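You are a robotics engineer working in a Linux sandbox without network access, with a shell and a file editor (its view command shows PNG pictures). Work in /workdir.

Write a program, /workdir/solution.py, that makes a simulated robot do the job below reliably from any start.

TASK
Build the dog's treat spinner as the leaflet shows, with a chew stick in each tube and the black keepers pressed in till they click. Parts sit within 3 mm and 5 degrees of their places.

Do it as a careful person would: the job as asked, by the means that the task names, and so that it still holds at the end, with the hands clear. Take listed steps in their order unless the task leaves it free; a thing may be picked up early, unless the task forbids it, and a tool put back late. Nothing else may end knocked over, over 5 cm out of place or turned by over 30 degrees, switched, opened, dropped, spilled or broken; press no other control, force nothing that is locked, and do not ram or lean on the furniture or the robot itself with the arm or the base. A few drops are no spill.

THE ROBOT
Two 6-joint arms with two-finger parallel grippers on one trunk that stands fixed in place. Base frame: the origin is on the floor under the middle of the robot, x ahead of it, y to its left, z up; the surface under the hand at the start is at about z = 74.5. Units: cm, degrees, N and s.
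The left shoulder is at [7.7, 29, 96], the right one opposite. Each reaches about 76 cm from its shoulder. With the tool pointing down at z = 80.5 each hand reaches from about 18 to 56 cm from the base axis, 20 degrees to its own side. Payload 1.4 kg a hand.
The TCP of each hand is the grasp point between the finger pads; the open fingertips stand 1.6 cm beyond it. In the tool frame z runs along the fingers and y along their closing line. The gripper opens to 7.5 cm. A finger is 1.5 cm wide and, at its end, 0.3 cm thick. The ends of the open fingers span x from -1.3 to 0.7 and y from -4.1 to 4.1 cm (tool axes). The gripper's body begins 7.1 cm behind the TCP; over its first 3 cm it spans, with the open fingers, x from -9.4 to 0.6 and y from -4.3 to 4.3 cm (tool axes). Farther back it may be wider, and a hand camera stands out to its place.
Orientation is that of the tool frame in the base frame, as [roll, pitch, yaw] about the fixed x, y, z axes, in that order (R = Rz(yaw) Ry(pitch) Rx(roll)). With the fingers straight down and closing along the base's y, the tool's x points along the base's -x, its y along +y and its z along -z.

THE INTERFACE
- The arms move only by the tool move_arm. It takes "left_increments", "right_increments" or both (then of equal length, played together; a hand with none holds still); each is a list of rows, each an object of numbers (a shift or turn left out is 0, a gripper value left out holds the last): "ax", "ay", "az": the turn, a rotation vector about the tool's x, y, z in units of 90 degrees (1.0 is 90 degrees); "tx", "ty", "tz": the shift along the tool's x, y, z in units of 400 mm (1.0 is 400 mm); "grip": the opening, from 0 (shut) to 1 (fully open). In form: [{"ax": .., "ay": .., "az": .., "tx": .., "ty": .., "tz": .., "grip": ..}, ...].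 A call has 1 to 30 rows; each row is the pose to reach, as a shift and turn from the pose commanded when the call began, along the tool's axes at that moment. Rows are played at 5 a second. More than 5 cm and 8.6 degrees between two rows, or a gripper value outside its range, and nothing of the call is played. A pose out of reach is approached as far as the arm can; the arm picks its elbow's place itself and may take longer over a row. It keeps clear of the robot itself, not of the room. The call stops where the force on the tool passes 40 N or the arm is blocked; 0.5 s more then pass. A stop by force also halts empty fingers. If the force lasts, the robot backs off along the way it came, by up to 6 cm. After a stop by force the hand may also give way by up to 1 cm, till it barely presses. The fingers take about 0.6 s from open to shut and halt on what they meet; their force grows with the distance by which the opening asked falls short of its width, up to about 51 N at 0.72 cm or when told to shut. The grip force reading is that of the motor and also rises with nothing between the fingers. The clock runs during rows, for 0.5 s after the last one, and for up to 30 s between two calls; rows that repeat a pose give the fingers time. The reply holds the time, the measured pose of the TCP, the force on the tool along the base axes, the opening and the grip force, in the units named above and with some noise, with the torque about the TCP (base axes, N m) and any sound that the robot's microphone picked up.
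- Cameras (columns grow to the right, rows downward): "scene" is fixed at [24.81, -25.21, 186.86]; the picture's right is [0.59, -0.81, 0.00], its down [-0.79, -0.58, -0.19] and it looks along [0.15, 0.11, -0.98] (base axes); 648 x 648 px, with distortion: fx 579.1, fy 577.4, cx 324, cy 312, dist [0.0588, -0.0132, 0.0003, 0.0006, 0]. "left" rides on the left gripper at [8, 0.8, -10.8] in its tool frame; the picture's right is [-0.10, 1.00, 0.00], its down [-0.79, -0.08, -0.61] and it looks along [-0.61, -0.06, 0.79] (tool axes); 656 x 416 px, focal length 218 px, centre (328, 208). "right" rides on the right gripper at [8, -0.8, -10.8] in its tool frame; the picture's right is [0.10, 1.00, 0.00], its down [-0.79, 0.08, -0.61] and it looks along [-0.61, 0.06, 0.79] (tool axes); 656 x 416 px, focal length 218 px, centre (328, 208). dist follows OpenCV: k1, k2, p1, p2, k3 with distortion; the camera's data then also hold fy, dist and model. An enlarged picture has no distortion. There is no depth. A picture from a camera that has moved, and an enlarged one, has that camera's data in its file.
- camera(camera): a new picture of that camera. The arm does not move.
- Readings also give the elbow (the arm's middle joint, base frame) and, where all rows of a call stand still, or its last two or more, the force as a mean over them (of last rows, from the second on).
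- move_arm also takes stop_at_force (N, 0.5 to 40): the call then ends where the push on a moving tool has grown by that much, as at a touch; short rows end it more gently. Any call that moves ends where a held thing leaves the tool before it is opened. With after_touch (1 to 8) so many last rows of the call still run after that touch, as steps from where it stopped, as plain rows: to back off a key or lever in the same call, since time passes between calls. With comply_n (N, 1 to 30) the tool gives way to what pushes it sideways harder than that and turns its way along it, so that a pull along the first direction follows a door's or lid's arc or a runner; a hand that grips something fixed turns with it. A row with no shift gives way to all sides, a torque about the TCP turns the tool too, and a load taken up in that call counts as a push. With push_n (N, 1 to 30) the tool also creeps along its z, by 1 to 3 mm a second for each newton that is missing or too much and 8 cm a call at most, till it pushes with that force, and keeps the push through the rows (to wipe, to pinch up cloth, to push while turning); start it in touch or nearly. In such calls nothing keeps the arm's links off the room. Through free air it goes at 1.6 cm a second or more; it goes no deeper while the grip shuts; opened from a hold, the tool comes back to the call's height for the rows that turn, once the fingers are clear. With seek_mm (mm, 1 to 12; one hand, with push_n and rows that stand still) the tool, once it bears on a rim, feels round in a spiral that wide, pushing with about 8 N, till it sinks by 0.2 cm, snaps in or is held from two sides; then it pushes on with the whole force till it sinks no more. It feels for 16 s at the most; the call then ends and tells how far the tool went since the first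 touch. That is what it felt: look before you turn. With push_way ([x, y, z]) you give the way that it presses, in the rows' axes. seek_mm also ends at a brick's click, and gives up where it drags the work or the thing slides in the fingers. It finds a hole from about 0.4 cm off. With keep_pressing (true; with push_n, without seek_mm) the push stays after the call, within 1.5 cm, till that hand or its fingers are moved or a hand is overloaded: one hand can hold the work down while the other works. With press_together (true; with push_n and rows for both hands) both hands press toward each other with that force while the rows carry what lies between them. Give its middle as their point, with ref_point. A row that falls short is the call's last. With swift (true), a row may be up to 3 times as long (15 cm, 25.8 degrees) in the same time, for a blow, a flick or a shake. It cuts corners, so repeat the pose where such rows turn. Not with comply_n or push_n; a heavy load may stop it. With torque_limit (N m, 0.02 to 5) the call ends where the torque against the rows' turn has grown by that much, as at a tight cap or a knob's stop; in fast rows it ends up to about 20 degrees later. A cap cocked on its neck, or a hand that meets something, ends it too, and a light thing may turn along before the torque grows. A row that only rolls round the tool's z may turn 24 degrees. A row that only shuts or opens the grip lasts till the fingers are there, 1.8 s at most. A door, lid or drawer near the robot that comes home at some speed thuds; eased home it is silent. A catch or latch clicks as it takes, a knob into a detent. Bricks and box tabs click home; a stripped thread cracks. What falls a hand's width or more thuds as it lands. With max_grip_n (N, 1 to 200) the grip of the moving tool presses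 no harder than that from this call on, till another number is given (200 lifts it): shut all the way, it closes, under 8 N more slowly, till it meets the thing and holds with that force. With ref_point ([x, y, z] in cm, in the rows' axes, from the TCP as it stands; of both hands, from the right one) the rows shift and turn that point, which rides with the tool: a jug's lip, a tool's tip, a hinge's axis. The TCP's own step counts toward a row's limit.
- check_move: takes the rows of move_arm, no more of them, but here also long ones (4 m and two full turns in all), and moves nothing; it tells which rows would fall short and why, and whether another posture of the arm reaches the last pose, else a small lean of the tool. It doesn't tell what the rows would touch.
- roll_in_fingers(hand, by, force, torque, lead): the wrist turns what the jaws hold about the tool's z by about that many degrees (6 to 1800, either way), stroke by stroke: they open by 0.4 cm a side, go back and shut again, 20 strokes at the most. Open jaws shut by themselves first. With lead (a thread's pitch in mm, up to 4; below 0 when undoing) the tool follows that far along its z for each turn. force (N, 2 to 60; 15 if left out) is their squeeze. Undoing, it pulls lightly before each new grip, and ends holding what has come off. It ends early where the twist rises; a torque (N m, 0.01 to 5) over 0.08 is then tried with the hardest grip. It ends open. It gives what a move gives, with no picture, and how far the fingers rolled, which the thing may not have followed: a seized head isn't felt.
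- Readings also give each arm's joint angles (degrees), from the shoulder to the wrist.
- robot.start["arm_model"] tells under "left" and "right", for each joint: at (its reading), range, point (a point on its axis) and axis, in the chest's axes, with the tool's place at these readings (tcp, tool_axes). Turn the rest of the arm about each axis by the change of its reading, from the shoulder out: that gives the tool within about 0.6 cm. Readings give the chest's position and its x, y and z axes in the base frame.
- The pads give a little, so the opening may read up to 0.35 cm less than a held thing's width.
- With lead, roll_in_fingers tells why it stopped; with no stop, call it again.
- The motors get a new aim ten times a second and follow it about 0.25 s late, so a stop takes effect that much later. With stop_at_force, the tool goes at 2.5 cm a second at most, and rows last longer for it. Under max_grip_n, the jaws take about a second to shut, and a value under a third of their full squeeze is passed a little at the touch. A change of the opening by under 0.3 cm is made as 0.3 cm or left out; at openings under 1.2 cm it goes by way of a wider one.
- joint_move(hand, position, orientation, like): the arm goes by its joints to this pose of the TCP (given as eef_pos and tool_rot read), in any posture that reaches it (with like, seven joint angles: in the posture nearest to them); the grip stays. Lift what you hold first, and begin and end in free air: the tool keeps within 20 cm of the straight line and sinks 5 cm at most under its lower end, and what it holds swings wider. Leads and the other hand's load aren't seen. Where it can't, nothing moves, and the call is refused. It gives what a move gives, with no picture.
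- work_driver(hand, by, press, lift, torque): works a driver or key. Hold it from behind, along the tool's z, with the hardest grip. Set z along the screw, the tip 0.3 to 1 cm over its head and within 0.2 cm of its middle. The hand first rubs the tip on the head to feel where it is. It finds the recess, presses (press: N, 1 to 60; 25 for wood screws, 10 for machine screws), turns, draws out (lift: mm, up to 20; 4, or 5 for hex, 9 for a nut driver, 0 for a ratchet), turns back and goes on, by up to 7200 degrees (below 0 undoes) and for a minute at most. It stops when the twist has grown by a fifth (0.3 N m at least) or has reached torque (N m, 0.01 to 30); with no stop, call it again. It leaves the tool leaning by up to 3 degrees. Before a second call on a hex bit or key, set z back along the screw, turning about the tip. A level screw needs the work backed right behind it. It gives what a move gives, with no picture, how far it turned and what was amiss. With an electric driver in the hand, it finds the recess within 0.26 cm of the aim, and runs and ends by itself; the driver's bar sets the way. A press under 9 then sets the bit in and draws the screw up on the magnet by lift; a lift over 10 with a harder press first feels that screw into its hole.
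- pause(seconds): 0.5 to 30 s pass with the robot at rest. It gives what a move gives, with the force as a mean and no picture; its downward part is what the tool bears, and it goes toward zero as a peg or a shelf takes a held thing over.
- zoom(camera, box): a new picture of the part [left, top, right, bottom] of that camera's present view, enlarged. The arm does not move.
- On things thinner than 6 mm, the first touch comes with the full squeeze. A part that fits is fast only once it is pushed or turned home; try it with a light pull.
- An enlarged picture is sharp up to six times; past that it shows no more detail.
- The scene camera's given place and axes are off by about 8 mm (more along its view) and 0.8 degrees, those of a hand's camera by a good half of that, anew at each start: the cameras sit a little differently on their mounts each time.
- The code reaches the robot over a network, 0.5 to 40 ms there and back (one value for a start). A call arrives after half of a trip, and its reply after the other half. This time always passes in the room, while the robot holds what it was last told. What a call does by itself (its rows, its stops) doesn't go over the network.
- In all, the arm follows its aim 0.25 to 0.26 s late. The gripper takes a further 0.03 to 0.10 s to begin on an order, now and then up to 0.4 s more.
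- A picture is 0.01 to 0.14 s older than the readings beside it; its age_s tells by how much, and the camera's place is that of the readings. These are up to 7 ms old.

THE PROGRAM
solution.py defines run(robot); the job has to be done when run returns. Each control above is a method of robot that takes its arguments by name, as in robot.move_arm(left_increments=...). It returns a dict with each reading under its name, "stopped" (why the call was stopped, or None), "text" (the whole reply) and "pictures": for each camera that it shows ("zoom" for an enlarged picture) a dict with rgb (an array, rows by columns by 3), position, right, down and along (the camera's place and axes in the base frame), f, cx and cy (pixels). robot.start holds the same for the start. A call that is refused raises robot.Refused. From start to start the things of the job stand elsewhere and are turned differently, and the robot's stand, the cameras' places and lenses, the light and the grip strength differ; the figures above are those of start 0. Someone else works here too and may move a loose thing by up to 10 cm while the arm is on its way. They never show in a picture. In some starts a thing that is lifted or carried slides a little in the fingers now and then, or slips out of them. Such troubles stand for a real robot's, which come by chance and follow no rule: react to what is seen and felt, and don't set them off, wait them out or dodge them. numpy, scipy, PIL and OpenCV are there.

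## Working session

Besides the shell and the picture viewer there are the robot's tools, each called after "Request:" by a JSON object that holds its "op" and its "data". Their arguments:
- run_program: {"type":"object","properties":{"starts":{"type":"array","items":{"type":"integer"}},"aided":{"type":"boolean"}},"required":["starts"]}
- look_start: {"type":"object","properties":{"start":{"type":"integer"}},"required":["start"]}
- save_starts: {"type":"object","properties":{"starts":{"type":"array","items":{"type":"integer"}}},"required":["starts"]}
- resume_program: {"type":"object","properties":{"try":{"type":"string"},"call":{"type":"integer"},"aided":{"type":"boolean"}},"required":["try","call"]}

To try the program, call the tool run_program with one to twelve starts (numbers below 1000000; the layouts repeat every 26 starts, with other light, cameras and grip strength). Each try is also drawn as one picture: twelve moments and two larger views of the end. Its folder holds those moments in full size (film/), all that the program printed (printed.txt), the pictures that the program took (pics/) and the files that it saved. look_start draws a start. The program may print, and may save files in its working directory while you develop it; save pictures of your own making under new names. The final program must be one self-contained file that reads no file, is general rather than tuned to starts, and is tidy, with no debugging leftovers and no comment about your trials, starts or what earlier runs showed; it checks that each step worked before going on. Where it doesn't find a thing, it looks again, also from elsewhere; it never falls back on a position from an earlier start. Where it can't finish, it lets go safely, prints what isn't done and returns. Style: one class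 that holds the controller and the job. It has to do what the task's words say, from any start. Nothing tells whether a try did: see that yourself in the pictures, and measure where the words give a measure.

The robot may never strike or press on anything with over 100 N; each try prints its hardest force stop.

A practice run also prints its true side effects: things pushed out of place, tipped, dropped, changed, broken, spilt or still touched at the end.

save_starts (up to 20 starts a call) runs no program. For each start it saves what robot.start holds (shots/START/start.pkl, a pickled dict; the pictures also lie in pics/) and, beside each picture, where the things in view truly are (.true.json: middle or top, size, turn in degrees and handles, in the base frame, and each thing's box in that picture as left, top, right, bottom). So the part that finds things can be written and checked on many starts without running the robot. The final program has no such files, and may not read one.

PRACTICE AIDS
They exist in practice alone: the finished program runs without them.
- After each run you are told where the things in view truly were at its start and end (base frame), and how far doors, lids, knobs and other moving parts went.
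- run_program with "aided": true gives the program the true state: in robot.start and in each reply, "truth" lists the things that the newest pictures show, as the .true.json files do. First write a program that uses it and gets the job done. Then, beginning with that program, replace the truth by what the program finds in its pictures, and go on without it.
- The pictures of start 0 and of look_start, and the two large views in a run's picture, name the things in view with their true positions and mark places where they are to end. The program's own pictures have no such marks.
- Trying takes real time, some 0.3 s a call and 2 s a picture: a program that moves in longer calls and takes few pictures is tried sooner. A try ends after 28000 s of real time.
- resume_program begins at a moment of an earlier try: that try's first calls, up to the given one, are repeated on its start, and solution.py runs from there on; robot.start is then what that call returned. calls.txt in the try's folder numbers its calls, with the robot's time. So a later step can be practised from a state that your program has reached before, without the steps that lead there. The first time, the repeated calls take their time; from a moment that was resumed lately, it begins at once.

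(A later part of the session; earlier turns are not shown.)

```bash
cd /workdir && sed -n 1420,1700p solution.py
```

```text
        extremes = np.array([(8.6, 0, -12, 2.7), (-9.4, 0, -5, 0), (-4.4, 0, -16.6, 4.2)])
        lowest = (extremes[:, :3] @ T[:, 2, :3].T - extremes[:, 3:]).min(0) + T[:, 2, 3]
        k = np.flatnonzero((lowest > TABLE_TOP) & (T[:, 2, 2] < 0.1))
        q, margin = self.joints_for(arm, T[k])
        for way in ways:
            keep = margin > least_margin
            k, q = k[keep], q[keep]
            margin = np.minimum(margin[keep], self.joints_for(arm, shift(way) @ T[k])[1] + 1.5)
        keep = margin > least_margin
        k, q, margin = k[keep], q[keep], margin[keep]
        for w in np.unique(width[k]):
            same = width[k] == w
            balls = hand_balls(round(float(w), 1), gap)
            links, radii = arm_balls(arm.name, q[same])
            room = np.minimum(clearance(apply(np.float32(T[k[same]]), balls[:, :3]), balls[:, 3], obstacles),
                              clearance(apply(self.stand(), links), radii, obstacles))
            tight = 0.7 * (np.exp(-room.clip(-1) / 0.25) - np.exp(-4)).sum(1)
            cost[k[same]] = np.where(room.min(1) > least_room, tight + 7 * np.exp(-margin[same] / 3.3), np.inf)
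        return cost

    def place_costs(self, spot, holds, obstacles, arms=None, **limits):
        """Cost of having a part at a place, for each arm (rows) and each way to hold it (columns)."""
        T = shift(spot.proud * Z) @ spot.T @ holds.T
        ways = [spot.way] + [spot.way * Z] * bool(spot.way[0])
        level = np.abs(T[:, 2, 1]) < 0.6
        cost = np.full((len(arms or self.arms), len(T)), np.inf)
        for row, arm in zip(cost, arms or self.arms):
            row[level] = self.hand_costs(arm, T[level], holds.width[level], ways, obstacles, **limits)
        if spot.entry:
            k = np.flatnonzero(np.isfinite(cost).any(0))
            cost[:, k] += self.guiding_costs(spot, holds.kind, T[k])
        return cost + spot.cost

    def guiding_costs(self, spot, kind, T):
        """To guide a part in, the camera has to look down on the place freely; to press, the tool stands steep."""
        camera, mouth = T @ self.arms[0].mount, mouth_of(spot, kind)
        sight = apply(inverse(camera), [np.r_[mouth[:2], BASE_TOP]])[:, 0]
        eyes, built = camera[:, :3, 3], [part for part in self.parts if part.seat]
        return (np.interp(np.arctan2(-sight[:, 1], sight[:, 2]) / DEG, (30, 45, 60), (0, 5, 15))
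                + np.interp(eyes[:, 2] - T[:, 2, 3], (0, 4), (15, 0)) + 4 * hidden(eyes, mouth, built)
                + np.interp(np.hypot(*(eyes - mouth).T[:2]), (5, 12), VIEW_COSTS.get(kind, (0, 0)))
                + spot.pressed * np.interp(-T[:, 2, 2], (0.3, 0.6, 0.8, 1), (8, 3, 1, 0)))

    def stations(self, part, obstacles):
        """Free places where a part can wait for another grasp: the racks' holes and level ground."""
        reach = {"post": 4.5, "keeper": 2.2, "tube": 2.4, "stick": 4.0}[part.kind]
        grid = np.array([(x, y, z) for z, half_x, half_y in ((0, 15.5, 39), (BASE_TOP, 6.5, 11.5))
                         for x in np.arange(-half_x + 1, min(half_x, 10)) for y in np.arange(-half_y, half_y)])
        low, beside_holes = grid[:, 2] == 0, np.abs(grid[:, 0]) - 1.4
        grid[~low] = apply(self.base.T, grid[~low])
        room = clearance(grid[:, None] + 0.3 * Z, 0, [o for o in obstacles if o.high[2] > BASE_TOP + 0.1], 9.0).min(1)
        room[low] = clearance(grid[low, None], 0, obstacles[2:], 9.0).min(1)
        if part.kind != "post":
            room[~low] = np.minimum(room[~low], beside_holes[~low])
        from_robot = apply(inverse(self.stand()), grid)
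        merit = np.minimum(room, reach + 3) - 0.1 * np.abs(from_robot[:, 0] - 40) - 0.02 * np.abs(from_robot[:, 1])
        merit[room < 2.6] = -np.inf
        flat, lying, upturned = rot(0, 90 * DEG), rot(1, 90 * DEG), rot(0, np.pi)
        rests = {"post": [(flat, 0.9, 0), (lying, 2.0, 4)],
                 "keeper": [(flat, 0.9, 0), (lying, 2.0, 4), (upturned, 1.2, 4)],
                 "tube": [(np.eye(3), 4.75, 0), (lying, 1.9, 1), (upturned, 4.75, 4)],
                 "stick": [(lying, 1.0, 3)]}[part.kind]
        rests = [(R, height, cost) for R, height, cost in rests if cost < 4 or abs(R[2] @ part.T[2, :3]) > 0.8]
        found = []
        for _ in range(10):
            k = np.argmax(merit)
            if merit[k] == -np.inf:
                break
            merit[np.linalg.norm((grid - grid[k]) * (1, 1, 3), axis=1) < 9] = -np.inf
            for R, height, cost in rests:
                yaws = np.arange(0, 180, 45) if abs(R[2, 2]) > 0.5 else np.arange(0, 360, 30 if R[2, 1] > 0.5 else 45)
                T = pose(rot(2, yaws * DEG) @ R, grid[k] + height * Z)
                around = [o for o in obstacles if o.high[2] > grid[k, 2] + 0.1]
                free = clearance(apply(T, part.shape.skin) * (1, 1, 0), 0, around).min(1) > 0.6
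                found += [place(one, cost, proud=0.08) for one in T[free]]
        holes, height, depth = {"post": (POST_RACK, 4.6, 1.6), "keeper": (KEEPER_RACK, 0.2, 1.0),
                                "tube": ([], 0, 0), "stick": (CUPS, 4.8, 2.0)}[part.kind]
        others = obstacles[len(self.board.shape.blocks) + 1:]
        for hole in holes:
            T = shift(hole + height * Z)
            if clearance(apply(T[None], part.shape.skin), 0, others).min() > 0.4:
                found.append(place(T, 1.0, depth, 0.3, (0, 0, depth + 1.8)))
        return found

    def in_the_way(self, part, T, margin):
        """The other loose parts that come within margin of a part at the pose T, or lie over it."""
        skin = apply(T[None], part.shape.skin)
        return [other for other in self.parts if other is not part and not other.seat
                and clearance(skin, 0, [column(apply(other.T, other.shape.corners))], margin + 1).min() < margin]

    def plan(self, part, seat, aside=None):
        """The cheapest chain of grasps that brings a part to the seat, or else away from the points aside.

        Returns the first arm and grasp, the chain's cost, and all places with what it costs to go on from them.
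        """
        obstacles, holds, step = self.obstacles(part), grasps(part.kind), 4.0
        here = self.place_costs(place(part.T, way=(0, 0, 3.5)), holds, obstacles) + holds.cost + step
        here[np.array([self.joints_for(arm, lifted(part.T @ holds.T))[1] < 1.5 for arm in self.arms])] = np.inf
        here += 2 * step * len(self.in_the_way(part, shift(2 * Z) @ part.T, -0.2))
        for arm, T in part.failed:
            alike = np.abs(part.T @ holds.T - T)[:, :3] * (3, 3, 3, 1)
            here[int(arm is self.arms[1])] += step * np.exp(-alike.max((1, 2)))
        if not np.isfinite(here).any() or (aside is None and self.in_the_way(part, seat.T, 0.2)):
            return None

        def costs(spot):
            """The part may arrive in any of its like turns."""
            cost = self.place_costs(spot, holds, obstacles).reshape(2, len(like_turns(part.kind)), -1)
            return np.float32(np.tile(cost.min(1), cost.shape[1]))

        seat.cost, places = 0.0, [seat]
        if aside is not None:
            places = [spot for spot in self.stations(part, obstacles)
                      if np.hypot(*(aside - spot.T[:3, 3]).T[:2]).min() > 13]
        onward, values = functools.reduce(np.minimum, map(costs, places), np.inf), np.zeros(len(places))
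        if aside is None and (here + onward).min() > 2 * step + 1 and (waits := self.stations(part, obstacles)):
            direct, leaving = onward, np.array([costs(spot) - spot.cost for spot in waits])
            arrivals = [(k, spot, leaving[k] + spot.cost) for k, spot in enumerate(waits)]
            for hops in range(6):
                if hops == 3 and (here + onward).min() > 6 * step:
                    arrivals += [(k, tilted, costs(tilted))
                                 for k, spot in enumerate(waits) for tilted in askew(spot, part)]
                values = (leaving + onward + holds.cost).min((1, 2)) + step
                onward = functools.reduce(np.minimum, (cost + values[k] for k, _, cost in arrivals), direct)
            places, values = places + [spot for _, spot, _ in arrivals], np.r_[0, [values[k] for k, _, _ in arrivals]]
        total = here + onward
        row, k = np.unravel_index(np.argmin(total), total.shape)
        if not np.isfinite(total[row, k]):
            return None
        return Record(part=part, seat=seat, arm=self.arms[row], grasp=holds.T[k], width=holds.width[k],
                      cost=total[row, k], places=places, values=values, clicks=self.clicks)

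    def choose_place(self, arm):
        """The best of the plan's places for the part as it now sits in the hand, and the like hold to go with it."""
        part, plan, obstacles = arm.held, arm.plan, self.obstacles(arm.held)
        turns = like_turns(part.kind)
        holds = Record(kind=part.kind, T=turns @ inverse(arm.hold), width=np.full(len(turns), plan.width))
        best, least = (None, arm.hold), plan.cost + 12
        for k in np.argsort(plan.values):
            if plan.values[k] >= least:
                break
            spot = plan.places[k]
            cost = self.place_costs(spot, holds, obstacles, [arm], least_margin=1.0, least_room=-0.25)[0]
            if cost.min() + plan.values[k] < least:
                best, least = (spot, inverse(holds.T[np.argmin(cost)])), cost.min() + plan.values[k]
        return best

    def useful_pushes(self, part, obstacles):
        """Pushes (contact point, shift, pose after it) that may leave a part easier to grasp, the best first."""
        holds, body, found = grasps(part.kind), convex(apply(part.T, part.shape.corners)), []
        extent = part.shape.corners.max(0)
        half_length = part.T[:3, np.argmax(extent)] * extent.max()
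        shoulders = apply(self.stand(), [(6, 30 * side, 96) for side in SIDE.values()])[:, None, :2]
        for angle, length, share in itertools.product(np.arange(0, 360, 22.5), (3, 6), (-0.7, 0, 0.7)):
            ahead, inner = rot(2, angle * DEG) @ X, body.centre + share * half_length
            rear = body.planes[body.planes[:, :3] @ ahead < -0.01]
            depths = (rear[:, :3] @ inner + rear[:, 3]) / (rear[:, :3] @ ahead)
            if unit(rear[np.argmin(depths), :2]) @ ahead[:2] > -0.8:
                continue
            poses = pushed(part, inner - depths.min() * ahead, length * ahead)
            room = clearance(apply(poses, part.shape.skin) + 0.25 * Z, 0, obstacles).min(1)
            far = np.linalg.norm(poses[:, :2, 3] - shoulders, axis=2).min(0).clip(48)
            far += 10 * (TABLE_FRONT + 8 - poses[:, 0, 3]).clip(0)
            grasp = np.min(self.place_costs(place(poses[-1]), holds, obstacles) + holds.cost)
            cost = min(grasp, 12) + 1.5 * (far[-1] - far[0]) - 3 * room[-1] - 10 * min(room.min() - min(room[0], 0), 0)
            if cost < 13 and room.min() > min(room[0], 0) - 0.3:
                found.append((cost + self.rng.normal(), inner - depths.min() * ahead, length * ahead, poses[-1]))
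        return [push[1:] for push in sorted(found, key=lambda push: push[0])]

    def plan_push(self, part):
        """An arm, its tool's pose beside a part, a useful shift and the part's pose after it, or None."""
        R, tilt = fingertip_turns(30)
        obstacles, everything, shut = self.obstacles(part), self.obstacles(), np.zeros(len(R))
        ground = apply(part.T, part.shape.corners)[:, 2].min()
        pushes = self.useful_pushes(part, obstacles)
        for (contact, way, after), height, gap in itertools.product(pushes, (-0.3, 0.4), (1.5, 0.8)):
            tip = np.minimum(contact, (np.inf, np.inf, ground + 2)) + height * Z - gap * unit(way)
            T, way = pose(R, tip - R @ FINGERTIP), way + (gap - 0.5) * unit(way)
            cost = np.array([self.hand_costs(arm, T, shut, [3 * Z], everything, 0) + tilt + sum(
                self.hand_costs(arm, shift(share * way) @ T, shut, [3 * Z], obstacles, 0) for share in (0.35, 0.7, 1))
                for arm in self.arms])
            row, k = np.unravel_index(np.argmin(cost), cost.shape)
            if np.isfinite(cost[row, k]):
                return self.arms[row], T[k], way, after
        return None

    def plan_top_press(self, seat):
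        """An arm, its tool's orientation and the corner of its shut fingertips to press a keeper's top, or None."""
        R, tilt = fingertip_turns(15)
        tips = FINGERTIP - 0.6 * np.sign(R[:, 2, :1].round(3)) * X
        T = pose(R, seat.T[:3, 3] + (KEEPER_TOP + 0.7) * Z) @ shift(-tips)
        obstacles, shut = self.obstacles(), np.zeros(len(T))
        cost = np.array([self.hand_costs(arm, T, shut, [1.5 * Z], obstacles, 0) for arm in self.arms])
        cost += 3 * tilt + 10 * np.abs(R[:, 2, 1])
        row, k = np.unravel_index(np.argmin(cost), cost.shape)
        return (self.arms[row], R[k], tips[k]) if np.isfinite(cost[row, k]) else None

    # ------------------------------------------------------------ handling parts

    @staticmethod
    def around(part):
        return apply(part.T, box(*(np.abs(part.shape.corners).max(0) + 1.5)))

    def see_hold(self, arm, *focuses, enough=0.65):
        """See how the held part sits in the fingers, searching till it fits well enough. Returns whether it shows."""
        part = arm.held
        view = self.look(arm, self.around(part), *focuses)
        T, hold, least = self.tool(arm), arm.hold, 0.4
        if part.kind == "stick" and abs(unit((view.T - part.T)[:3, 3]) @ part.T[:3, 2]) > 0.95:
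            enough = 0  # Seen end on, its rough outline would fit almost any tilt.
        narrow, wide = ((0.15, 0.05, 0.15), (1, 3, 1), None), ((0.8, 0.1, 0.8), (3, 15, 3), self.rng)
        for shifts, turns, rng in (narrow, wide, wide, wide):
            part.T = T @ hold
            share = fit_pose(part, [view], self.things(), spread(shifts, turns, T[:3, :3]), 2 * shifts[0], rng)
            merit = share - 0.15 * min(np.dot(apart(part.T, T @ hold), (1, 3)), 1)
            if merit > least:
                arm.hold, least = inverse(T) @ part.T, merit + 0.01
            if share > (0.9 if rng else enough):
                break
        part.T = T @ arm.hold
        self.check_axis(part, [view])
        arm.hold = inverse(T) @ part.T
        return least > 0.4

    def roomy_opening(self, T, width, part):
        """How far the fingers may open around a part at the tool pose T."""
        obstacles = self.obstacles(part)
        for gap in (1.0, 0.7, 0.45):
            balls = hand_balls(round(float(width), 1), gap + 0.15)
            if clearance(apply(T[None], balls[:, :3]), balls[:, 3], obstacles).min() > 0:
                return width + 2 * gap
        return width + 2 * FINGER_GAP

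    def pick(self, plan):
        """Grasp the plan's part and lift it, if it is still where it was and comes to sit well in the fingers."""
        arm, part, planned = plan.arm, plan.part, plan.part.T @ plan.grasp
        part.failed.append((arm, planned))
        self.travel(arm, self.joints_for(arm, lifted(planned))[0], min(plan.width + 2, FULL_OPENING))
        if not (self.track(part, [self.look(arm, self.around(part))]) or part.seat):
            return self.lose(part)
        T = part.T @ plan.grasp
        if np.dot(apart(T, planned), (1, 5)) > 1.2:
            return
        self.slide(arm, lifted(T), opening=self.roomy_opening(T, plan.width, part))
        self.slide(arm, T, stop_at_force=25)
        self.grip(arm, 0, max_grip_n=self.GRIP_FORCE[part.kind])
        if abs(arm.opening + 0.15 - plan.width) < 0.45:
            arm.held, arm.hold, arm.plan, arm.origin = part, inverse(plan.grasp), plan, T
            self.unseat(part)
            self.slide(arm, lifted(T))
            if self.see_hold(arm):
                part.failed.pop()
                return
            self.slide(arm, T, in_touch=True)
        self.doubted.append(part.T[:3, 3])
        self.let_go(arm, part, plan.width)

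    def let_go(self, arm, part, width=0.0):
        """Open the fingers, lift them off a part and see where it has come to rest."""
        arm.held = None
        self.grip(arm, self.roomy_opening(self.tool(arm), max(width, arm.opening + 0.1), part))
        self.rise(arm, 3.5)
        if not part.seat and not self.track(part, [self.look(arm, self.around(part))]):
            self.lose(part)

    def has_clicked(self, arm):
        """Whether the held part is a keeper that has snapped into its post, and so must not be pulled."""
        return arm.held.kind == "keeper" and self.clicks > arm.plan.clicks and apart(arm.held.T, arm.plan.seat.T)[0] < 2

    def put_back(self, arm):
        arm.held.failed.append((arm, arm.origin))
        self.travel(arm, self.joints_for(arm, shift(3.5 * Z) @ arm.origin)[0])
        self.slide(arm, shift(0.2 * Z) @ arm.origin, 0.5, in_touch=True)
        self.let_go(arm, arm.held)

    def put(self, arm):
        """Bring the held part to the best of its plan's places, or else back, and let go there."""
        part, spot = arm.held, arm.plan.seat
        if not self.has_clicked(arm):
            spot, arm.hold = self.choose_place(arm)
            if spot is None:
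```

```bash
cd /workdir && sed -n 1700,1980p solution.py
```

```text
            if spot is None:
                return self.put_back(arm)
            spot.cost, spot.tried = spot.cost + 7, True
            if not self.insert(arm, spot):
                return self.rise(arm, max(0.5, spot.way[2] - (part.T - spot.T)[2, 3]))
        loose = spot.pressed and not (self.has_clicked(arm) or self.press(arm, arm.hold[:3, 3]))
        if loose:
            part.failed.append((arm, self.tool(arm)))
        elif spot.seat:
            part.seat, spot.part = spot, part
        self.let_go(arm, part)
        if loose and not self.doubted:
            self.press_top(part, spot)

    def insert(self, arm, spot):
        """Lower the held part into a place, trying beside the aim if it lands on a rim. Returns whether it is in."""
        def tool_at(offset):
            return shift(offset) @ spot.T @ inverse(arm.hold)

        self.travel(arm, self.joints_for(arm, tool_at(spot.way))[0])
        self.see_hold(arm)
        if self.joints_for(arm, tool_at([spot.way * Z, spot.proud * Z]))[1].min() < -1:
            return False
        if spot.way[0]:
            self.slide(arm, tool_at(spot.way * Z))
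        part, ready = arm.held, (max(spot.entry, spot.proud) + 0.5) * Z
        mouth = [mouth_of(spot, part.kind) + box(2.2, 1.5, 1.5)] * (spot.entry > 1)
        # The camera judges distance less well than direction, so most tries lie along its line of sight.
        along = unit((spot.T - self.camera(arm))[:3, 3] * (1, 1, 0))
        tries = ((0, 0), (-1, 0), (1, 0), (0, 0), (0, 1), (0, -1), (-1.8, 0), (1.8, 0),
                 (-1, 1), (1, -1), (-1, -1), (1, 1))
        for k, (a, b) in enumerate(tries):
            aside = 0.2 * (a * along + b * np.cross(Z, along)) * (1, not spot.pressed, 0)
            self.slide(arm, tool_at(aside + ready), 0.5)
            self.see_hold(arm, *mouth, enough=0.65 if k < 2 else 0.95)
            self.slide(arm, tool_at(aside + ready - 0.2 * Z))
            if self.sink(arm, spot, lambda offset: tool_at(aside + offset)):
                if not spot.entry:
                    return True
                self.see_hold(arm, *mouth, enough=0 if part.kind == "stick" else 0.65)
                if spot.seat and part.kind in ("keeper", "stick"):
                    self.centre(arm, spot)
                if within(part.T, shift(spot.proud * Z) @ spot.T, SNUG[part.kind]):
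                    return True
            if self.has_clicked(arm) or not spot.entry or arm.misses > 3:
                break
            self.rise(arm, spot.entry + 1.2 - (part.T - spot.T)[2, 3])
        return self.has_clicked(arm)

    def sink(self, arm, spot, tool_at):
        """Go down step by step, wiggling where something resists. Returns whether the part got all the way down."""
        foot = apply(arm.hold, [FOOT[arm.held.kind] * Z * bool(spot.entry)])[0]
        wiggle = rot(2, np.arange(12) * 60 * DEG) @ X * np.r_[[0.25] * 11, 0][:, None]

        def reach(offsets, newtons):
            self.bear(arm, tool_at(offsets), foot, -newtons * Z)
            return apply(self.tool(arm) - tool_at(0 * Z), [foot])[0, 2]

        first, last = max(spot.entry - 0.45, spot.proud), spot.proud - 0.15 * (not spot.proud)
        for aim in np.linspace(first, last, min(int((first - last) / 0.45) + 2, 7) if spot.entry else 1):
            height = reach(aim * Z, 0)
            wanted, before = max(aim, spot.proud + 0.1) + 0.33, np.inf
            while wanted < height < before - 0.15:
                reach(wiggle + height * Z, 4)
                before, height = height, reach(aim * Z, 0)
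            if height > wanted:
                break
        if height > aim + 0.15:
            self.unsettle(0.1)
            reach((height - 0.05) * Z, 0)
        return height < spot.proud + SNUG[arm.held.kind][2]

    def centre(self, arm, seat):
        """Nudge the held part to the middle of its seat: a keeper along its slot, a stick both ways in its tube."""
        axes, point, gain, step = seat.T[:3, :2], FOOT["stick"] * Z, 0.7, 0.3
        if seat.pressed:
            axes, point, gain, step = seat.T[:3, 1:2], 0 * Z, 1.0, 0.15
        for _ in range(4):
            miss = apply(arm.held.T - seat.T, [point])[0] @ axes
            if np.abs(miss).max() < 0.06 or self.has_clicked(arm):
                break
            self.slide(arm, shift(-axes @ np.clip(gain * miss, -step, step)) @ self.aim(arm), in_touch=True)
            self.see_hold(arm, enough=0.65 * seat.pressed)

    def press(self, arm, point):
        """Bear down ever harder at a point of the tool's frame, while it stays put. Returns whether it clicks."""
        start, clicks, moved = self.tool(arm), self.clicks, -0.2 * Z
        for newtons in (0, *range(2, self.press_limit + 1, 3)):
            if self.clicks > clicks or np.linalg.norm(arm.force) > 33 or np.linalg.norm(moved) > 0.6 + 0.06 * newtons:
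                break
            self.bear(arm, shift(moved * Z) @ start, point, -newtons * Z)
            moved = apply(self.tool(arm) - start, [point])[0]
        self.bear(arm, shift(-0.15 * Z) @ start, point, 0 * Z)
        self.press_limit = max(newtons + 3, 20) if self.clicks > clicks else min(self.press_limit + 2, 38)
        self.unsettle(0.1)
        return self.clicks > clicks

    def press_top(self, part, seat):
        """Press a keeper that sits loose in its post home with the shut fingertips."""
        def tool_at(height):
            return pose(R, seat.T[:3, 3] + (KEEPER_TOP + height) * Z - R @ tip)

        choice = within(part.T, seat.T, (0.6, 0.25, 0.5, 6, 6, 6)) and self.plan_top_press(seat)
        if not choice:
            return
        arm, R, tip = choice
        self.travel(arm, self.joints_for(arm, tool_at(2.2))[0], 0)
        for height in (0.8, 0.15):
            self.look(arm, self.around(part))
            self.slide(arm, tool_at(height), 0.5, in_touch=height < 0.5)
        if self.press(arm, tip):
            part.seat, seat.part = seat, part
        self.rise(arm, 2)

    def push(self, part):
        """Push a part that no grasp can reach to a better place, with the shut fingertips."""
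        choice = self.plan_push(part)
        if choice is None:
            return
        arm, T, way, after = choice
        self.travel(arm, self.joints_for(arm, shift(3 * Z) @ T)[0], 0)
        self.slide(arm, T, 0.5, stop_at_force=15)
        self.slide(arm, shift(way) @ T, 0.5, stop_at_force=15)
        self.slide(arm, shift(way - 0.4 * unit(way)) @ T)
        self.rise(arm, 3)
        part.T, part.failed = after, []

    # ------------------------------------------------------------ the job

    def inspect(self, part):
        """Look at a built part, if need be from several sides. If it is off and bears nothing, it is done anew."""
        seat = part.seat
        for offset in ((-15, 0, 17), (-8, 8, 22), (-8, -8, 22)):
            view = self.look_from(seat.T[:3, 3], offset, 7)
            part.done = self.track(part, [view]) and within(part.T, seat.T, IN_PLACE[part.kind])
            if part.done:
                break
        part.checked, part.T = True, seat.T
        upon = {"post": "tube", "tube": "keeper", "keeper": "keeper"}.get(part.kind)
        bears = any(other.part and apart(other.T, seat.T)[0] < 6 for other in self.seats.get(upon, ()))
        if not (part.done or bears):
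            self.lose(part)
        elif part.kind == "stick":
            self.balance(self.moving, part)

    def balance(self, arm, stick):
        """Watch the tube around a stick swing. If it swings far, the stick is off centre and is set in anew."""
        seat, angles = stick.seat, []
        hanger = min(self.seats["tube"], key=lambda other: apart(other.T, seat.T)[0])
        swing = 6 * DEG * np.r_[-FOOT["tube"] * hanger.T[:3, 0], hanger.T[:3, 1]]
        cov = spread(0.07, 0.5) + np.outer(swing, swing)
        for _ in range(4):
            view = self.look(arm, self.around(stick))
            tube = Record(shape=SHAPES["tube"], T=hanger.T)
            share = fit_pose(tube, [view], self.things(hanger.part), cov, 0.4, self.rng)
            if share > 0.55:
                angles.append(difference(tube.T, hanger.T)[3:] @ hanger.T[:3, 1] / DEG)
        widest = np.abs(angles).max(initial=0)
        stick.done = widest < 5
        if widest > SWING_LIMIT and seat.resets < 3 and (plan := self.plan(stick, seat)):
            seat.resets, stick.checked = seat.resets + 1, False
            self.pick(plan)
            if plan.arm.held:
                seat.on_base = shift(-0.04 * np.clip(np.mean(angles), -4, 4) * X) @ seat.on_base

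    def free_seats(self, kind):
        """The empty seats of a kind, with their colours, in order towards the side where such parts lie."""
        order = 1 if kind in ("tube", "stick") else -1
        return [(seat, colour) for seat, colour in zip(self.seats[kind], KIT[kind]) if not seat.part][::order]

    def make_room(self, part, seat):
        """Set aside what keeps a part from being grasped or built in, or else push the part clear."""
        for other in self.in_the_way(part, shift(-3 * Z) @ seat.T, 3) + self.in_the_way(part, part.T, 2):
            plan = self.plan(other, seat, np.array([part.T[:3, 3], seat.T[:3, 3]]))
            if plan:
                return self.pick(plan)
        part = (self.in_the_way(part, seat.T, 0.2) + [part])[0]
        self.doubted.append(part.T[:3, 3])
        self.push(part)

    def fetch(self, kind):
        """Pick up the part of a kind that is easiest to build in next."""
        pairs = []
        for seat, colour in self.free_seats(kind):
            loose = [part for part in self.parts if (part.kind, part.colour) == (kind, colour) and not part.seat]
            for part in loose:
                if not seat.pressed and any(within(T, seat.T, IN_PLACE[kind]) for T in part.T @ like_turns(kind)):
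                    part.seat, seat.part = seat, part
                    return None
            plans = [plan for part in loose if (plan := self.plan(part, seat))]
            if plans:
                return self.pick(min(plans, key=lambda plan: plan.cost))
            pairs += [(part, seat) for part in loose]
        self.stalls += 1
        part, seat = pairs[self.stalls // 3 % len(pairs)]
        if self.stalls % 3 == 1:
            self.doubted += [part.T[:3, 3]] + [other.T[:3, 3] for other in self.in_the_way(part, seat.T, 0.2)]
        else:
            self.make_room(part, seat)

    def step(self):
        """Do the next thing that the job needs. Returns False once nothing more can be done."""
        holder = next((arm for arm in self.arms if arm.held), None)
        unchecked = next((part for part in self.parts if part.seat and not part.checked), None)
        kind = next((kind for kind in KIT if self.free_seats(kind)), None)
        at_hand = any(part.kind == kind and not part.seat for part in self.parts)
        astray = any(arm.misses > 3 for arm in self.arms)
        if not (astray or self.missing()):
            self.surveys = 0
        if holder:
            self.put(holder)
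        elif astray and self.surveys == len(self.SURVEY_LINES):
            return False
        elif astray:
            self.survey()
        elif self.doubted:
            self.search_around(self.doubted.pop())
        elif unchecked:
            self.inspect(unchecked)
        elif self.missing() and self.surveys < (2 if at_hand else len(self.SURVEY_LINES)):
            self.survey()
        elif at_hand and self.stalls < 30:
            self.fetch(kind)
        else:
            return False
        return True

    def recover(self):
        """After a stop, see whether the hand still holds its part, and get it out of touch."""
        arm = self.moving
        self.read(self.robot.pause(seconds=1))
        self.unsettle(0.3)
        if arm.held and self.has_clicked(arm):
            self.slide(arm, shift(0.2 * Z) @ self.tool(arm), in_touch=True)
            return
        if arm.held and arm.opening < EMPTY_OPENING:
            self.lose(arm.held)
            arm.held = None
        elif not arm.held and arm.opening > EMPTY_OPENING:
            self.grip(arm, arm.opening + 0.6)
        self.rise(arm, 3)

    def work(self, step, most):
        """Repeat a step till it has nothing left to do, going on after stops."""
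        stopped = False
        for _ in range(most):
            try:
                if stopped:
                    stopped = False
                    self.recover()
                if not step():
                    return
            except (InterruptedError, np.linalg.LinAlgError, self.robot.Refused) as trouble:
                print("Stopped:", trouble)
                stopped = True

    def clear_hands(self):
        """Put down what a hand still holds and take both out of the way. Returns whether more is left to do."""
        for arm in self.arms:
            if arm.held and self.has_clicked(arm):
                self.put(arm)
            elif arm.held:
                self.put_back(arm)
        for arm in self.arms:
            self.rest(arm)
        return False

    def build(self):
        """Do the whole job, look at the sticks and their tubes once more, and clear the hands."""
        self.work(self.step, 300)
        for part in self.parts:
            part.checked &= part.kind != "stick"
        self.work(self.step, 40)
        self.work(self.clear_hands, 5)
        undone = [f"{kind} {k + 1}" for kind in KIT for k, seat in enumerate(self.seats[kind])
                  if not (seat.part and seat.part.done)]
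        print("Not in place, counting from the left: " + ", ".join(undone) if undone else "The spinner is built.")


def run(robot):
    SpinnerBuilder(robot).build()
```

Request:
{"op": "run_program", "data": {"starts": [2004,2009,2014,2019,2024]}}

```text
start 2004: the program ran to its end; ended at 1197 s after 1050 calls; force stops 0; side effects: none; picture: runs/030_start2004/film.png
truly, at the start (base frame, cm): forked post middle [44.7, 38.4, 76.9], turned 0.0 degrees; forked post middle [64.6, 41.4, 76.2], turned -73.0 degrees; forked post middle [49.1, 44.6, 75.9], turned -90.0 degrees; forked post middle [55.5, 19.5, 77.1], turned -89.0 degrees; treat tube middle [64.5, -28.8, 80.0], turned 15.0 degrees; chew stick middle [48.2, -18.5, 80.1], turned -90.0 degrees; treat tube middle [54.1, -22.6, 80.0], turned 3.0 degrees; chew stick middle [48.2, -25.5, 80.1], turned -90.0 degrees; treat tube middle [55.5, -36.5, 80.0], turned -149.0 degrees; chew stick middle [48.2, -32.5, 80.1], turned -90.0 degrees; axle keeper middle [49.3, 15.8, 76.2], turned 7.0 degrees; axle keeper middle [43.4, 34.6, 76.2], turned 180.0 degrees; axle keeper middle [43.8, 10.2, 76.2], turned -174.0 degrees; axle keeper middle [66.9, 27.3, 76.2], turned -20.0 degrees; tea towel middle [35.0, 80.2, 88.2], its own corners [[18.3, 91.5, 88.0], [18.5, 91.1, 88.2], [19.2, 91.2, 88.3], [19.6, 91.2, 88.6]], 27% lying open; ironing board middle [25.0, 80.0, 43.9], turned 0.0 degrees
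truly, at the end (base frame, cm): forked post middle [60.7, -6.8, 82.1], turned 90.0 degrees; forked post middle [60.7, 11.8, 82.1], turned 90.0 degrees; forked post middle [60.7, -0.6, 82.1], turned 90.0 degrees; forked post middle [60.7, 5.6, 82.1], turned 90.0 degrees; treat tube middle [60.6, 8.7, 84.6], turned -91.0 degrees; chew stick middle [60.8, 8.8, 86.1], turned -75.0 degrees; treat tube middle [60.5, 2.4, 84.7], turned 90.0 degrees; chew stick middle [60.9, 2.4, 86.1], turned -17.0 degrees; treat tube middle [60.6, -3.8, 84.6], turned -89.0 degrees; chew stick middle [60.9, -3.7, 86.1], turned -89.0 degrees; axle keeper middle [60.7, -6.8, 88.5], turned -89.0 degrees; axle keeper middle [60.7, -0.6, 88.5], turned 90.0 degrees; axle keeper middle [60.7, 5.6, 88.5], turned 90.0 degrees; axle keeper middle [60.7, 11.8, 88.5], turned 89.0 degrees; tea towel middle [35.0, 80.2, 88.2], its own corners [[18.3, 91.5, 88.0], [18.5, 91.1, 88.2], [19.2, 91.2, 88.3], [19.6, 91.2, 88.6]], 27% lying open; ironing board middle [25.0, 80.0, 43.9], turned 0.0 degrees
The spinner is built.

start 2009: the program ran to its end; ended at 1070 s after 950 calls; force stops 0; side effects: none; picture: runs/030_start2009/film.png
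truly, at the start (base frame, cm): forked post middle [42.9, 5.5, 76.2], turned 31.0 degrees; forked post middle [37.7, 20.4, 76.0], turned 0.0 degrees; forked post middle [43.6, 38.7, 76.5], turned 52.0 degrees; forked post middle [57.3, 17.6, 81.5], turned 156.0 degrees; treat tube middle [60.8, -46.2, 80.0], turned 67.0 degrees; chew stick middle [43.2, -28.5, 80.1], turned -90.0 degrees; treat tube middle [40.4, -18.8, 80.0], turned 10.0 degrees; chew stick middle [43.2, -35.5, 80.1], turned -90.0 degrees; treat tube middle [52.0, -51.5, 79.2], turned -112.0 degrees; chew stick middle [43.2, -42.5, 80.1], turned -90.0 degrees; axle keeper middle [60.7, 27.4, 76.2], turned 80.0 degrees; axle keeper middle [39.3, 32.5, 76.2], turned 165.0 degrees; axle keeper middle [36.0, -7.5, 75.7], turned -169.0 degrees; axle keeper middle [58.1, 10.8, 76.2], turned -126.0 degrees; tea towel middle [30.0, 70.2, 88.2], its own corners [[13.3, 81.5, 88.0], [13.5, 81.1, 88.2], [14.2, 81.2, 88.3], [14.6, 81.2, 88.6]], 27% lying open; spinner base middle [55.7, -7.5, 76.4], turned -90.0 degrees
truly, at the end (base frame, cm): forked post middle [55.7, 1.8, 82.1], turned -90.0 degrees; forked post middle [55.7, -16.8, 82.1], turned 90.0 degrees; forked post middle [55.7, -10.6, 82.1], turned -90.0 degrees; forked post middle [55.7, -4.4, 82.1], turned 90.0 degrees; treat tube middle [55.7, -1.4, 84.6], turned 91.0 degrees; chew stick middle [55.8, -7.5, 86.1], turned -1.0 degrees; treat tube middle [55.7, -7.5, 84.6], turned 89.0 degrees; chew stick middle [55.7, -13.7, 86.1], turned -103.0 degrees; treat tube middle [55.7, -13.7, 84.6], turned -90.0 degrees; chew stick middle [55.8, -1.4, 86.1], turned -77.0 degrees; axle keeper middle [55.7, 1.8, 88.5], turned 90.0 degrees; axle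 keeper middle [55.7, -16.8, 88.5], turned -90.0 degrees; axle keeper middle [55.7, -10.6, 88.5], turned 90.0 degrees; axle keeper middle [55.7, -4.4, 88.5], turned 91.0 degrees; tea towel middle [30.0, 70.2, 88.2], its own corners [[13.3, 81.5, 88.0], [13.5, 81.1, 88.2], [14.2, 81.2, 88.3], [14.6, 81.2, 88.6]], 27% lying open; ironing board middle [20.0, 70.0, 43.9], turned 0.0 degrees
The keeper is not where it was.
The keeper is not where it was.
The keeper is not where it was.
The spinner is built.

start 2014: the program ran to its end; ended at 1152 s after 957 calls; force stops 1, the hardest at 40 N; side effects: none; picture: runs/030_start2014/film.png
truly, at the start (base frame, cm): forked post middle [39.2, 25.1, 77.3], turned 14.0 degrees; forked post middle [51.8, 27.5, 76.2], turned 77.0 degrees; forked post middle [34.4, 10.3, 76.2], turned -16.0 degrees; forked post middle [35.3, -1.2, 76.2], turned 0.0 degrees; treat tube middle [45.8, -32.6, 80.0], turned 23.0 degrees; chew stick middle [38.2, -23.5, 80.1], turned -90.0 degrees; treat tube middle [49.9, -23.7, 80.0], turned -27.0 degrees; chew stick middle [38.2, -30.5, 80.1], turned -90.0 degrees; treat tube middle [56.3, -42.1, 80.0], turned -106.0 degrees; chew stick middle [38.2, -37.5, 80.1], turned -90.0 degrees; axle keeper middle [34.2, 31.8, 76.2], turned 146.0 degrees; axle keeper middle [51.9, 36.5, 76.2], turned 7.0 degrees; axle keeper middle [53.2, 14.5, 76.2], turned -62.0 degrees; axle keeper middle [34.9, -14.1, 76.2], turned -167.0 degrees; spinner base middle [50.7, -2.5, 76.4], turned -90.0 degrees; tea towel middle [25.0, 75.2, 88.2], its own corners [[8.3, 86.5, 88.0], [8.5, 86.1, 88.2], [9.2, 86.2, 88.3], [9.6, 86.2, 88.6]], 27% lying open
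truly, at the end (base frame, cm): forked post middle [50.7, -11.8, 82.1], turned -90.0 degrees; forked post middle [50.7, 0.6, 82.1], turned -90.0 degrees; forked post middle [50.7, 6.8, 82.1], turned -90.0 degrees; forked post middle [50.7, -5.6, 82.1], turned -90.0 degrees; treat tube middle [50.7, 3.8, 84.6], turned 90.0 degrees; chew stick middle [50.8, -8.8, 86.1], turned -14.0 degrees; treat tube middle [50.7, -2.5, 84.6], turned 90.0 degrees; chew stick middle [50.8, -2.6, 86.1], turned 0.0 degrees; treat tube middle [50.7, -8.7, 84.6], turned -90.0 degrees; chew stick middle [50.8, 3.6, 86.1], turned -91.0 degrees; axle keeper middle [50.7, -11.8, 88.5], turned -90.0 degrees; axle keeper middle [50.7, 6.8, 88.5], turned 90.0 degrees; axle keeper middle [50.7, 0.6, 88.5], turned 90.0 degrees; axle keeper middle [50.7, -5.6, 88.5], turned 89.0 degrees; tea towel middle [25.0, 75.2, 88.2], its own corners [[8.3, 86.5, 88.0], [8.5, 86.1, 88.2], [9.2, 86.2, 88.3], [9.6, 86.2, 88.6]], 27% lying open
Stopped: the arm has fallen short
Stopped: stopped in row 4 (left hand): the force on the tool passed its limit at 40 N (the readings are from after the stop); the commanded pose is now the measured one
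The post is not where it was.
Stopped: stopped in row 9 (left hand): the held thing left the tool; the commanded pose is now the measured one
The keeper is not where it was.
The spinner is built.

start 2019: the program ran to its end; ended at 981 s after 855 calls; force stops 0; side effects: none; picture: runs/030_start2019/film.png
truly, at the start (base frame, cm): forked post middle [43.2, 23.6, 81.5], turned -8.0 degrees; forked post middle [34.7, 15.4, 76.9], turned 180.0 degrees; forked post middle [54.5, 31.1, 76.2], turned -69.0 degrees; forked post middle [56.4, 24.4, 81.5], turned -76.0 degrees; treat tube middle [41.5, -47.6, 80.0], turned 20.0 degrees; chew stick middle [38.2, -28.5, 80.1], turned -90.0 degrees; treat tube middle [34.6, -21.5, 80.0], turned -173.0 degrees; chew stick middle [38.2, -35.5, 80.1], turned -90.0 degrees; treat tube middle [52.3, -41.0, 80.0], turned -83.0 degrees; chew stick middle [38.2, -42.5, 80.1], turned -90.0 degrees; axle keeper middle [53.8, 13.3, 76.2], turned 83.0 degrees; axle keeper middle [43.2, 34.3, 76.0], turned 90.0 degrees; axle keeper middle [32.4, 8.1, 75.9], turned 180.0 degrees; axle keeper middle [38.3, -5.2, 76.2], turned 18.0 degrees; spinner base middle [50.7, -7.5, 76.4], turned -90.0 degrees; spinner work board middle [50.7, -7.5, 75.9], turned -90.0 degrees
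truly, at the end (base frame, cm): forked post middle [50.7, -16.8, 82.1], turned 90.0 degrees; forked post middle [50.7, 1.8, 82.1], turned 90.0 degrees; forked post middle [50.7, -4.4, 82.1], turned -90.0 degrees; forked post middle [50.7, -10.6, 82.1], turned -90.0 degrees; treat tube middle [50.6, -1.3, 84.7], turned 90.0 degrees; chew stick middle [50.8, -7.6, 86.1], turned -15.0 degrees; treat tube middle [50.7, -7.4, 84.6], turned -90.0 degrees; chew stick middle [50.8, -13.8, 86.1], turned -90.0 degrees; treat tube middle [50.7, -13.6, 84.6], turned 89.0 degrees; chew stick middle [51.1, -1.0, 86.1], turned -76.0 degrees; axle keeper middle [50.7, 1.8, 88.5], turned 90.0 degrees; axle keeper middle [50.7, -10.6, 88.5], turned 90.0 degrees; axle keeper middle [50.7, -4.4, 88.5], turned 90.0 degrees; axle keeper middle [50.7, -16.8, 88.5], turned -90.0 degrees; tea towel middle [25.0, 70.2, 88.2], its own corners [[8.3, 81.5, 88.0], [8.5, 81.1, 88.2], [9.2, 81.2, 88.3], [9.6, 81.2, 88.6]], 27% lying open; ironing board middle [15.0, 70.0, 43.9], turned 0.0 degrees
The keeper is not where it was.
The spinner is built.

start 2024: the program ran to its end; ended at 1147 s after 1046 calls; force stops 0; side effects: none; picture: runs/030_start2024/film.png
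truly, at the start (base frame, cm): forked post middle [53.3, 19.2, 81.5], turned -65.0 degrees; forked post middle [49.1, 5.2, 77.5], turned 66.0 degrees; forked post middle [32.9, -4.0, 76.2], turned -89.0 degrees; forked post middle [53.6, 24.5, 81.5], turned 124.0 degrees; treat tube middle [43.6, -44.0, 80.0], turned 101.0 degrees; chew stick middle [33.2, -33.5, 80.1], turned -90.0 degrees; treat tube middle [33.3, -13.3, 80.0], turned 87.0 degrees; chew stick middle [33.2, -40.5, 80.1], turned -90.0 degrees; treat tube middle [28.2, -61.8, 76.4], turned -18.0 degrees; chew stick middle [33.2, -47.5, 80.1], turned -90.0 degrees; axle keeper middle [29.4, 27.4, 76.2], turned 153.0 degrees; axle keeper middle [44.5, 4.6, 76.2], turned -39.0 degrees; axle keeper middle [36.8, 6.1, 76.2], turned 104.0 degrees; axle keeper middle [30.3, 4.5, 76.2], turned -6.0 degrees; spinner base middle [45.7, -12.5, 76.4], turned -90.0 degrees; spinner work board middle [45.7, -12.5, 75.9], turned -90.0 degrees
truly, at the end (base frame, cm): forked post middle [45.7, -9.4, 82.1], turned -90.0 degrees; forked post middle [45.7, -21.8, 82.1], turned -90.0 degrees; forked post middle [45.7, -3.2, 82.1], turned -90.0 degrees; forked post middle [45.7, -15.5, 82.1], turned 90.0 degrees; treat tube middle [45.7, -6.4, 84.6], turned -90.0 degrees; chew stick middle [45.8, -12.4, 86.1], turned 13.0 degrees; treat tube middle [45.6, -12.4, 84.7], turned 90.0 degrees; treat tube middle [45.7, -18.5, 84.7], turned -90.0 degrees; chew stick middle [45.8, -18.7, 86.1], turned -2.0 degrees; axle keeper middle [45.7, -21.8, 88.5], turned -90.0 degrees; axle keeper middle [45.7, -9.4, 88.5], turned 90.0 degrees; axle keeper middle [45.7, -3.2, 88.5], turned 90.0 degrees; axle keeper middle [45.7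, -15.5, 88.5], turned 90.0 degrees; tea towel middle [20.0, 65.2, 88.2], its own corners [[3.3, 76.5, 88.0], [3.5, 76.1, 88.2], [4.2, 76.2, 88.3], [4.6, 76.2, 88.6]], 27% lying open; ironing board middle [10.0, 65.0, 43.9], turned 0.0 degrees
Stopped: stopped in row 11 (right hand): the held thing left the tool; the commanded pose is now the measured one
The stick is not where it was.
The spinner is built.
```

View /workdir/runs/030_start2024/film.png

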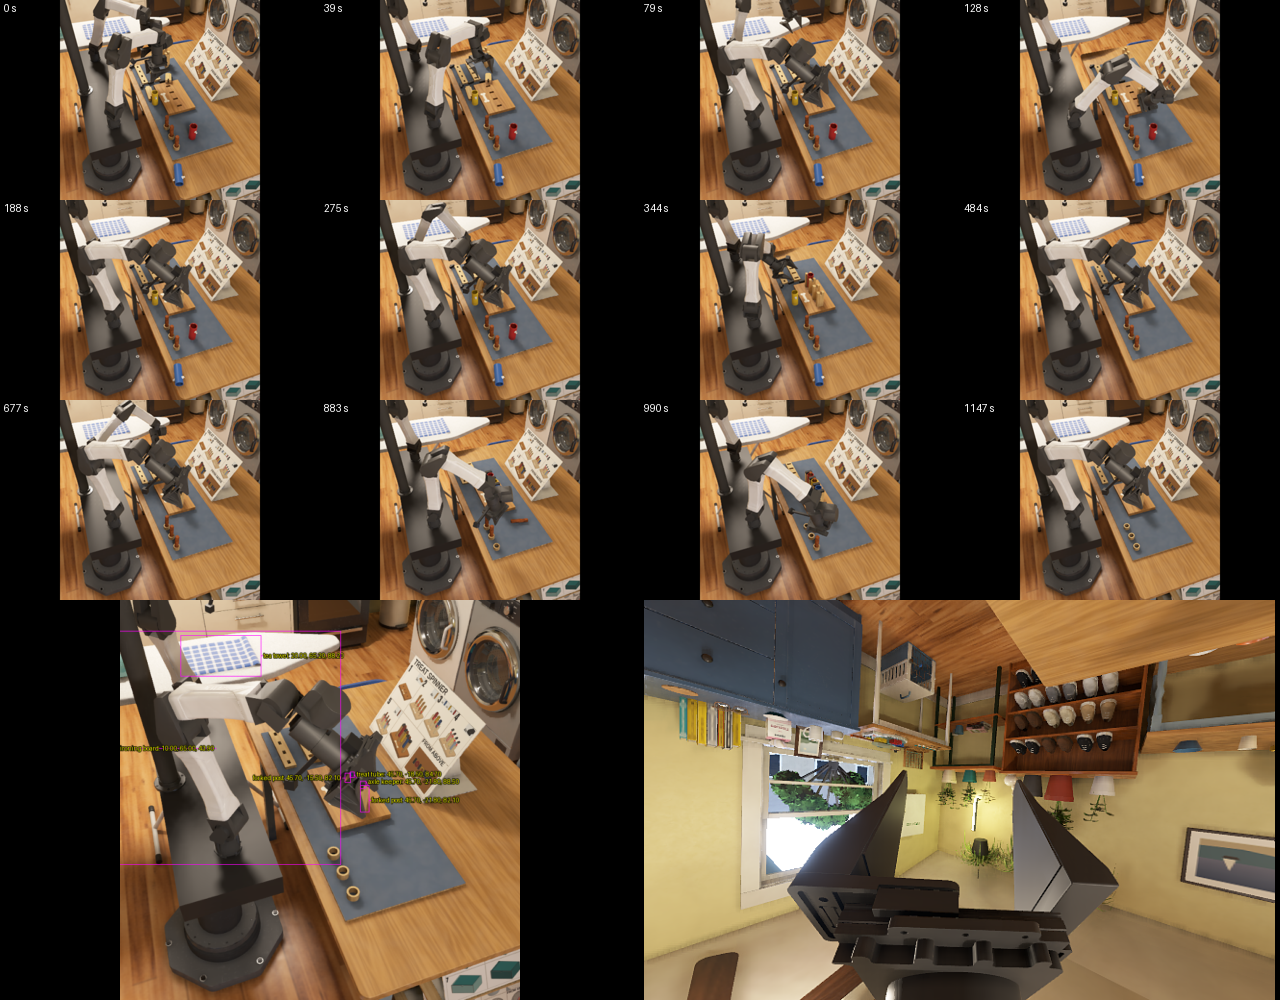

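```bash
cd /workdir && ls runs/030_start2024 runs/030_start2024/film; ls runs/030_start2024/pics | wc -l; ls runs/030_start2024/pics | tail -12; tail -5 runs/030_start2024/calls.txt | cut -c1-250; grep -n -i "stop\|left the" runs/030_start2024/calls.txt | cut -c1-200 | head; cat tools/show.py
```

```text
runs/030_start2024:
calls.txt
film
film.png
pics
printed.txt
solution.py

runs/030_start2024/film:
00_0s.png
01_39s.png
02_79s.png
03_128s.png
04_188s.png
05_275s.png
06_344s.png
07_484s.png
08_677s.png
09_883s.png
10_990s.png
11_1147s.png
1026
989_zoom.json
989_zoom.png
990_zoom.json
990_zoom.png
992_zoom.json
992_zoom.png
993_zoom.json
993_zoom.png
995_zoom.json
995_zoom.png
996_zoom.json
996_zoom.png
1042 1142.5 s zoom
1043 1142.5 s zoom
1044 1143.1 s zoom
1045 1143.2 s zoom
1046 1147.3 s move_arm
import sys; sys.path.insert(0,'/workdir/tools')
from core import *
run=sys.argv[1]; R=records(run); ims=[]
for a in sys.argv[2:]:
    n=int(a.rstrip('wz')); r=R[min(k for k in R if k>=n)]; b,arm=world(run,r); o=overlay(b,getview(run,r))
    for i in (o[:1] if a[-1]=='w' else o[1:] if a[-1]=='z' else o): cv2.putText(i,a,(3,18),0,0.6,(0,255,0),2); ims.append(i)
save('a',mont(ims,2 if len(ims)<5 else 3,656 if len(ims)<5 else 520))
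```

```bash
cd /workdir && cat > tools/last.py <<'E'
import sys,glob,cv2,numpy as np,os,json
ims=[]
for run in sorted(glob.glob('/workdir/runs/'+sys.argv[1]+'*')):
    fs=sorted(glob.glob(run+'/pics/*_zoom.png'),key=lambda f:int(os.path.basename(f).split('_')[0]))
    f=fs[-2]; im=cv2.imread(f); h,w=im.shape[:2]
    im=cv2.resize(im[:int(h*.62),int(w*.25):int(w*.75)],(520,410),interpolation=cv2.INTER_CUBIC)
    cv2.putText(im,run.split('start')[-1],(3,20),0,0.7,(0,255,0),2); ims.append(im)
while len(ims)%3: ims.append(0*ims[0])
cv2.imwrite('/workdir/tmp/last.png',np.vstack([np.hstack(ims[i:i+3]) for i in range(0,len(ims),3)]))
E
python3 tools/last.py 030
```

```text
(no output)
```

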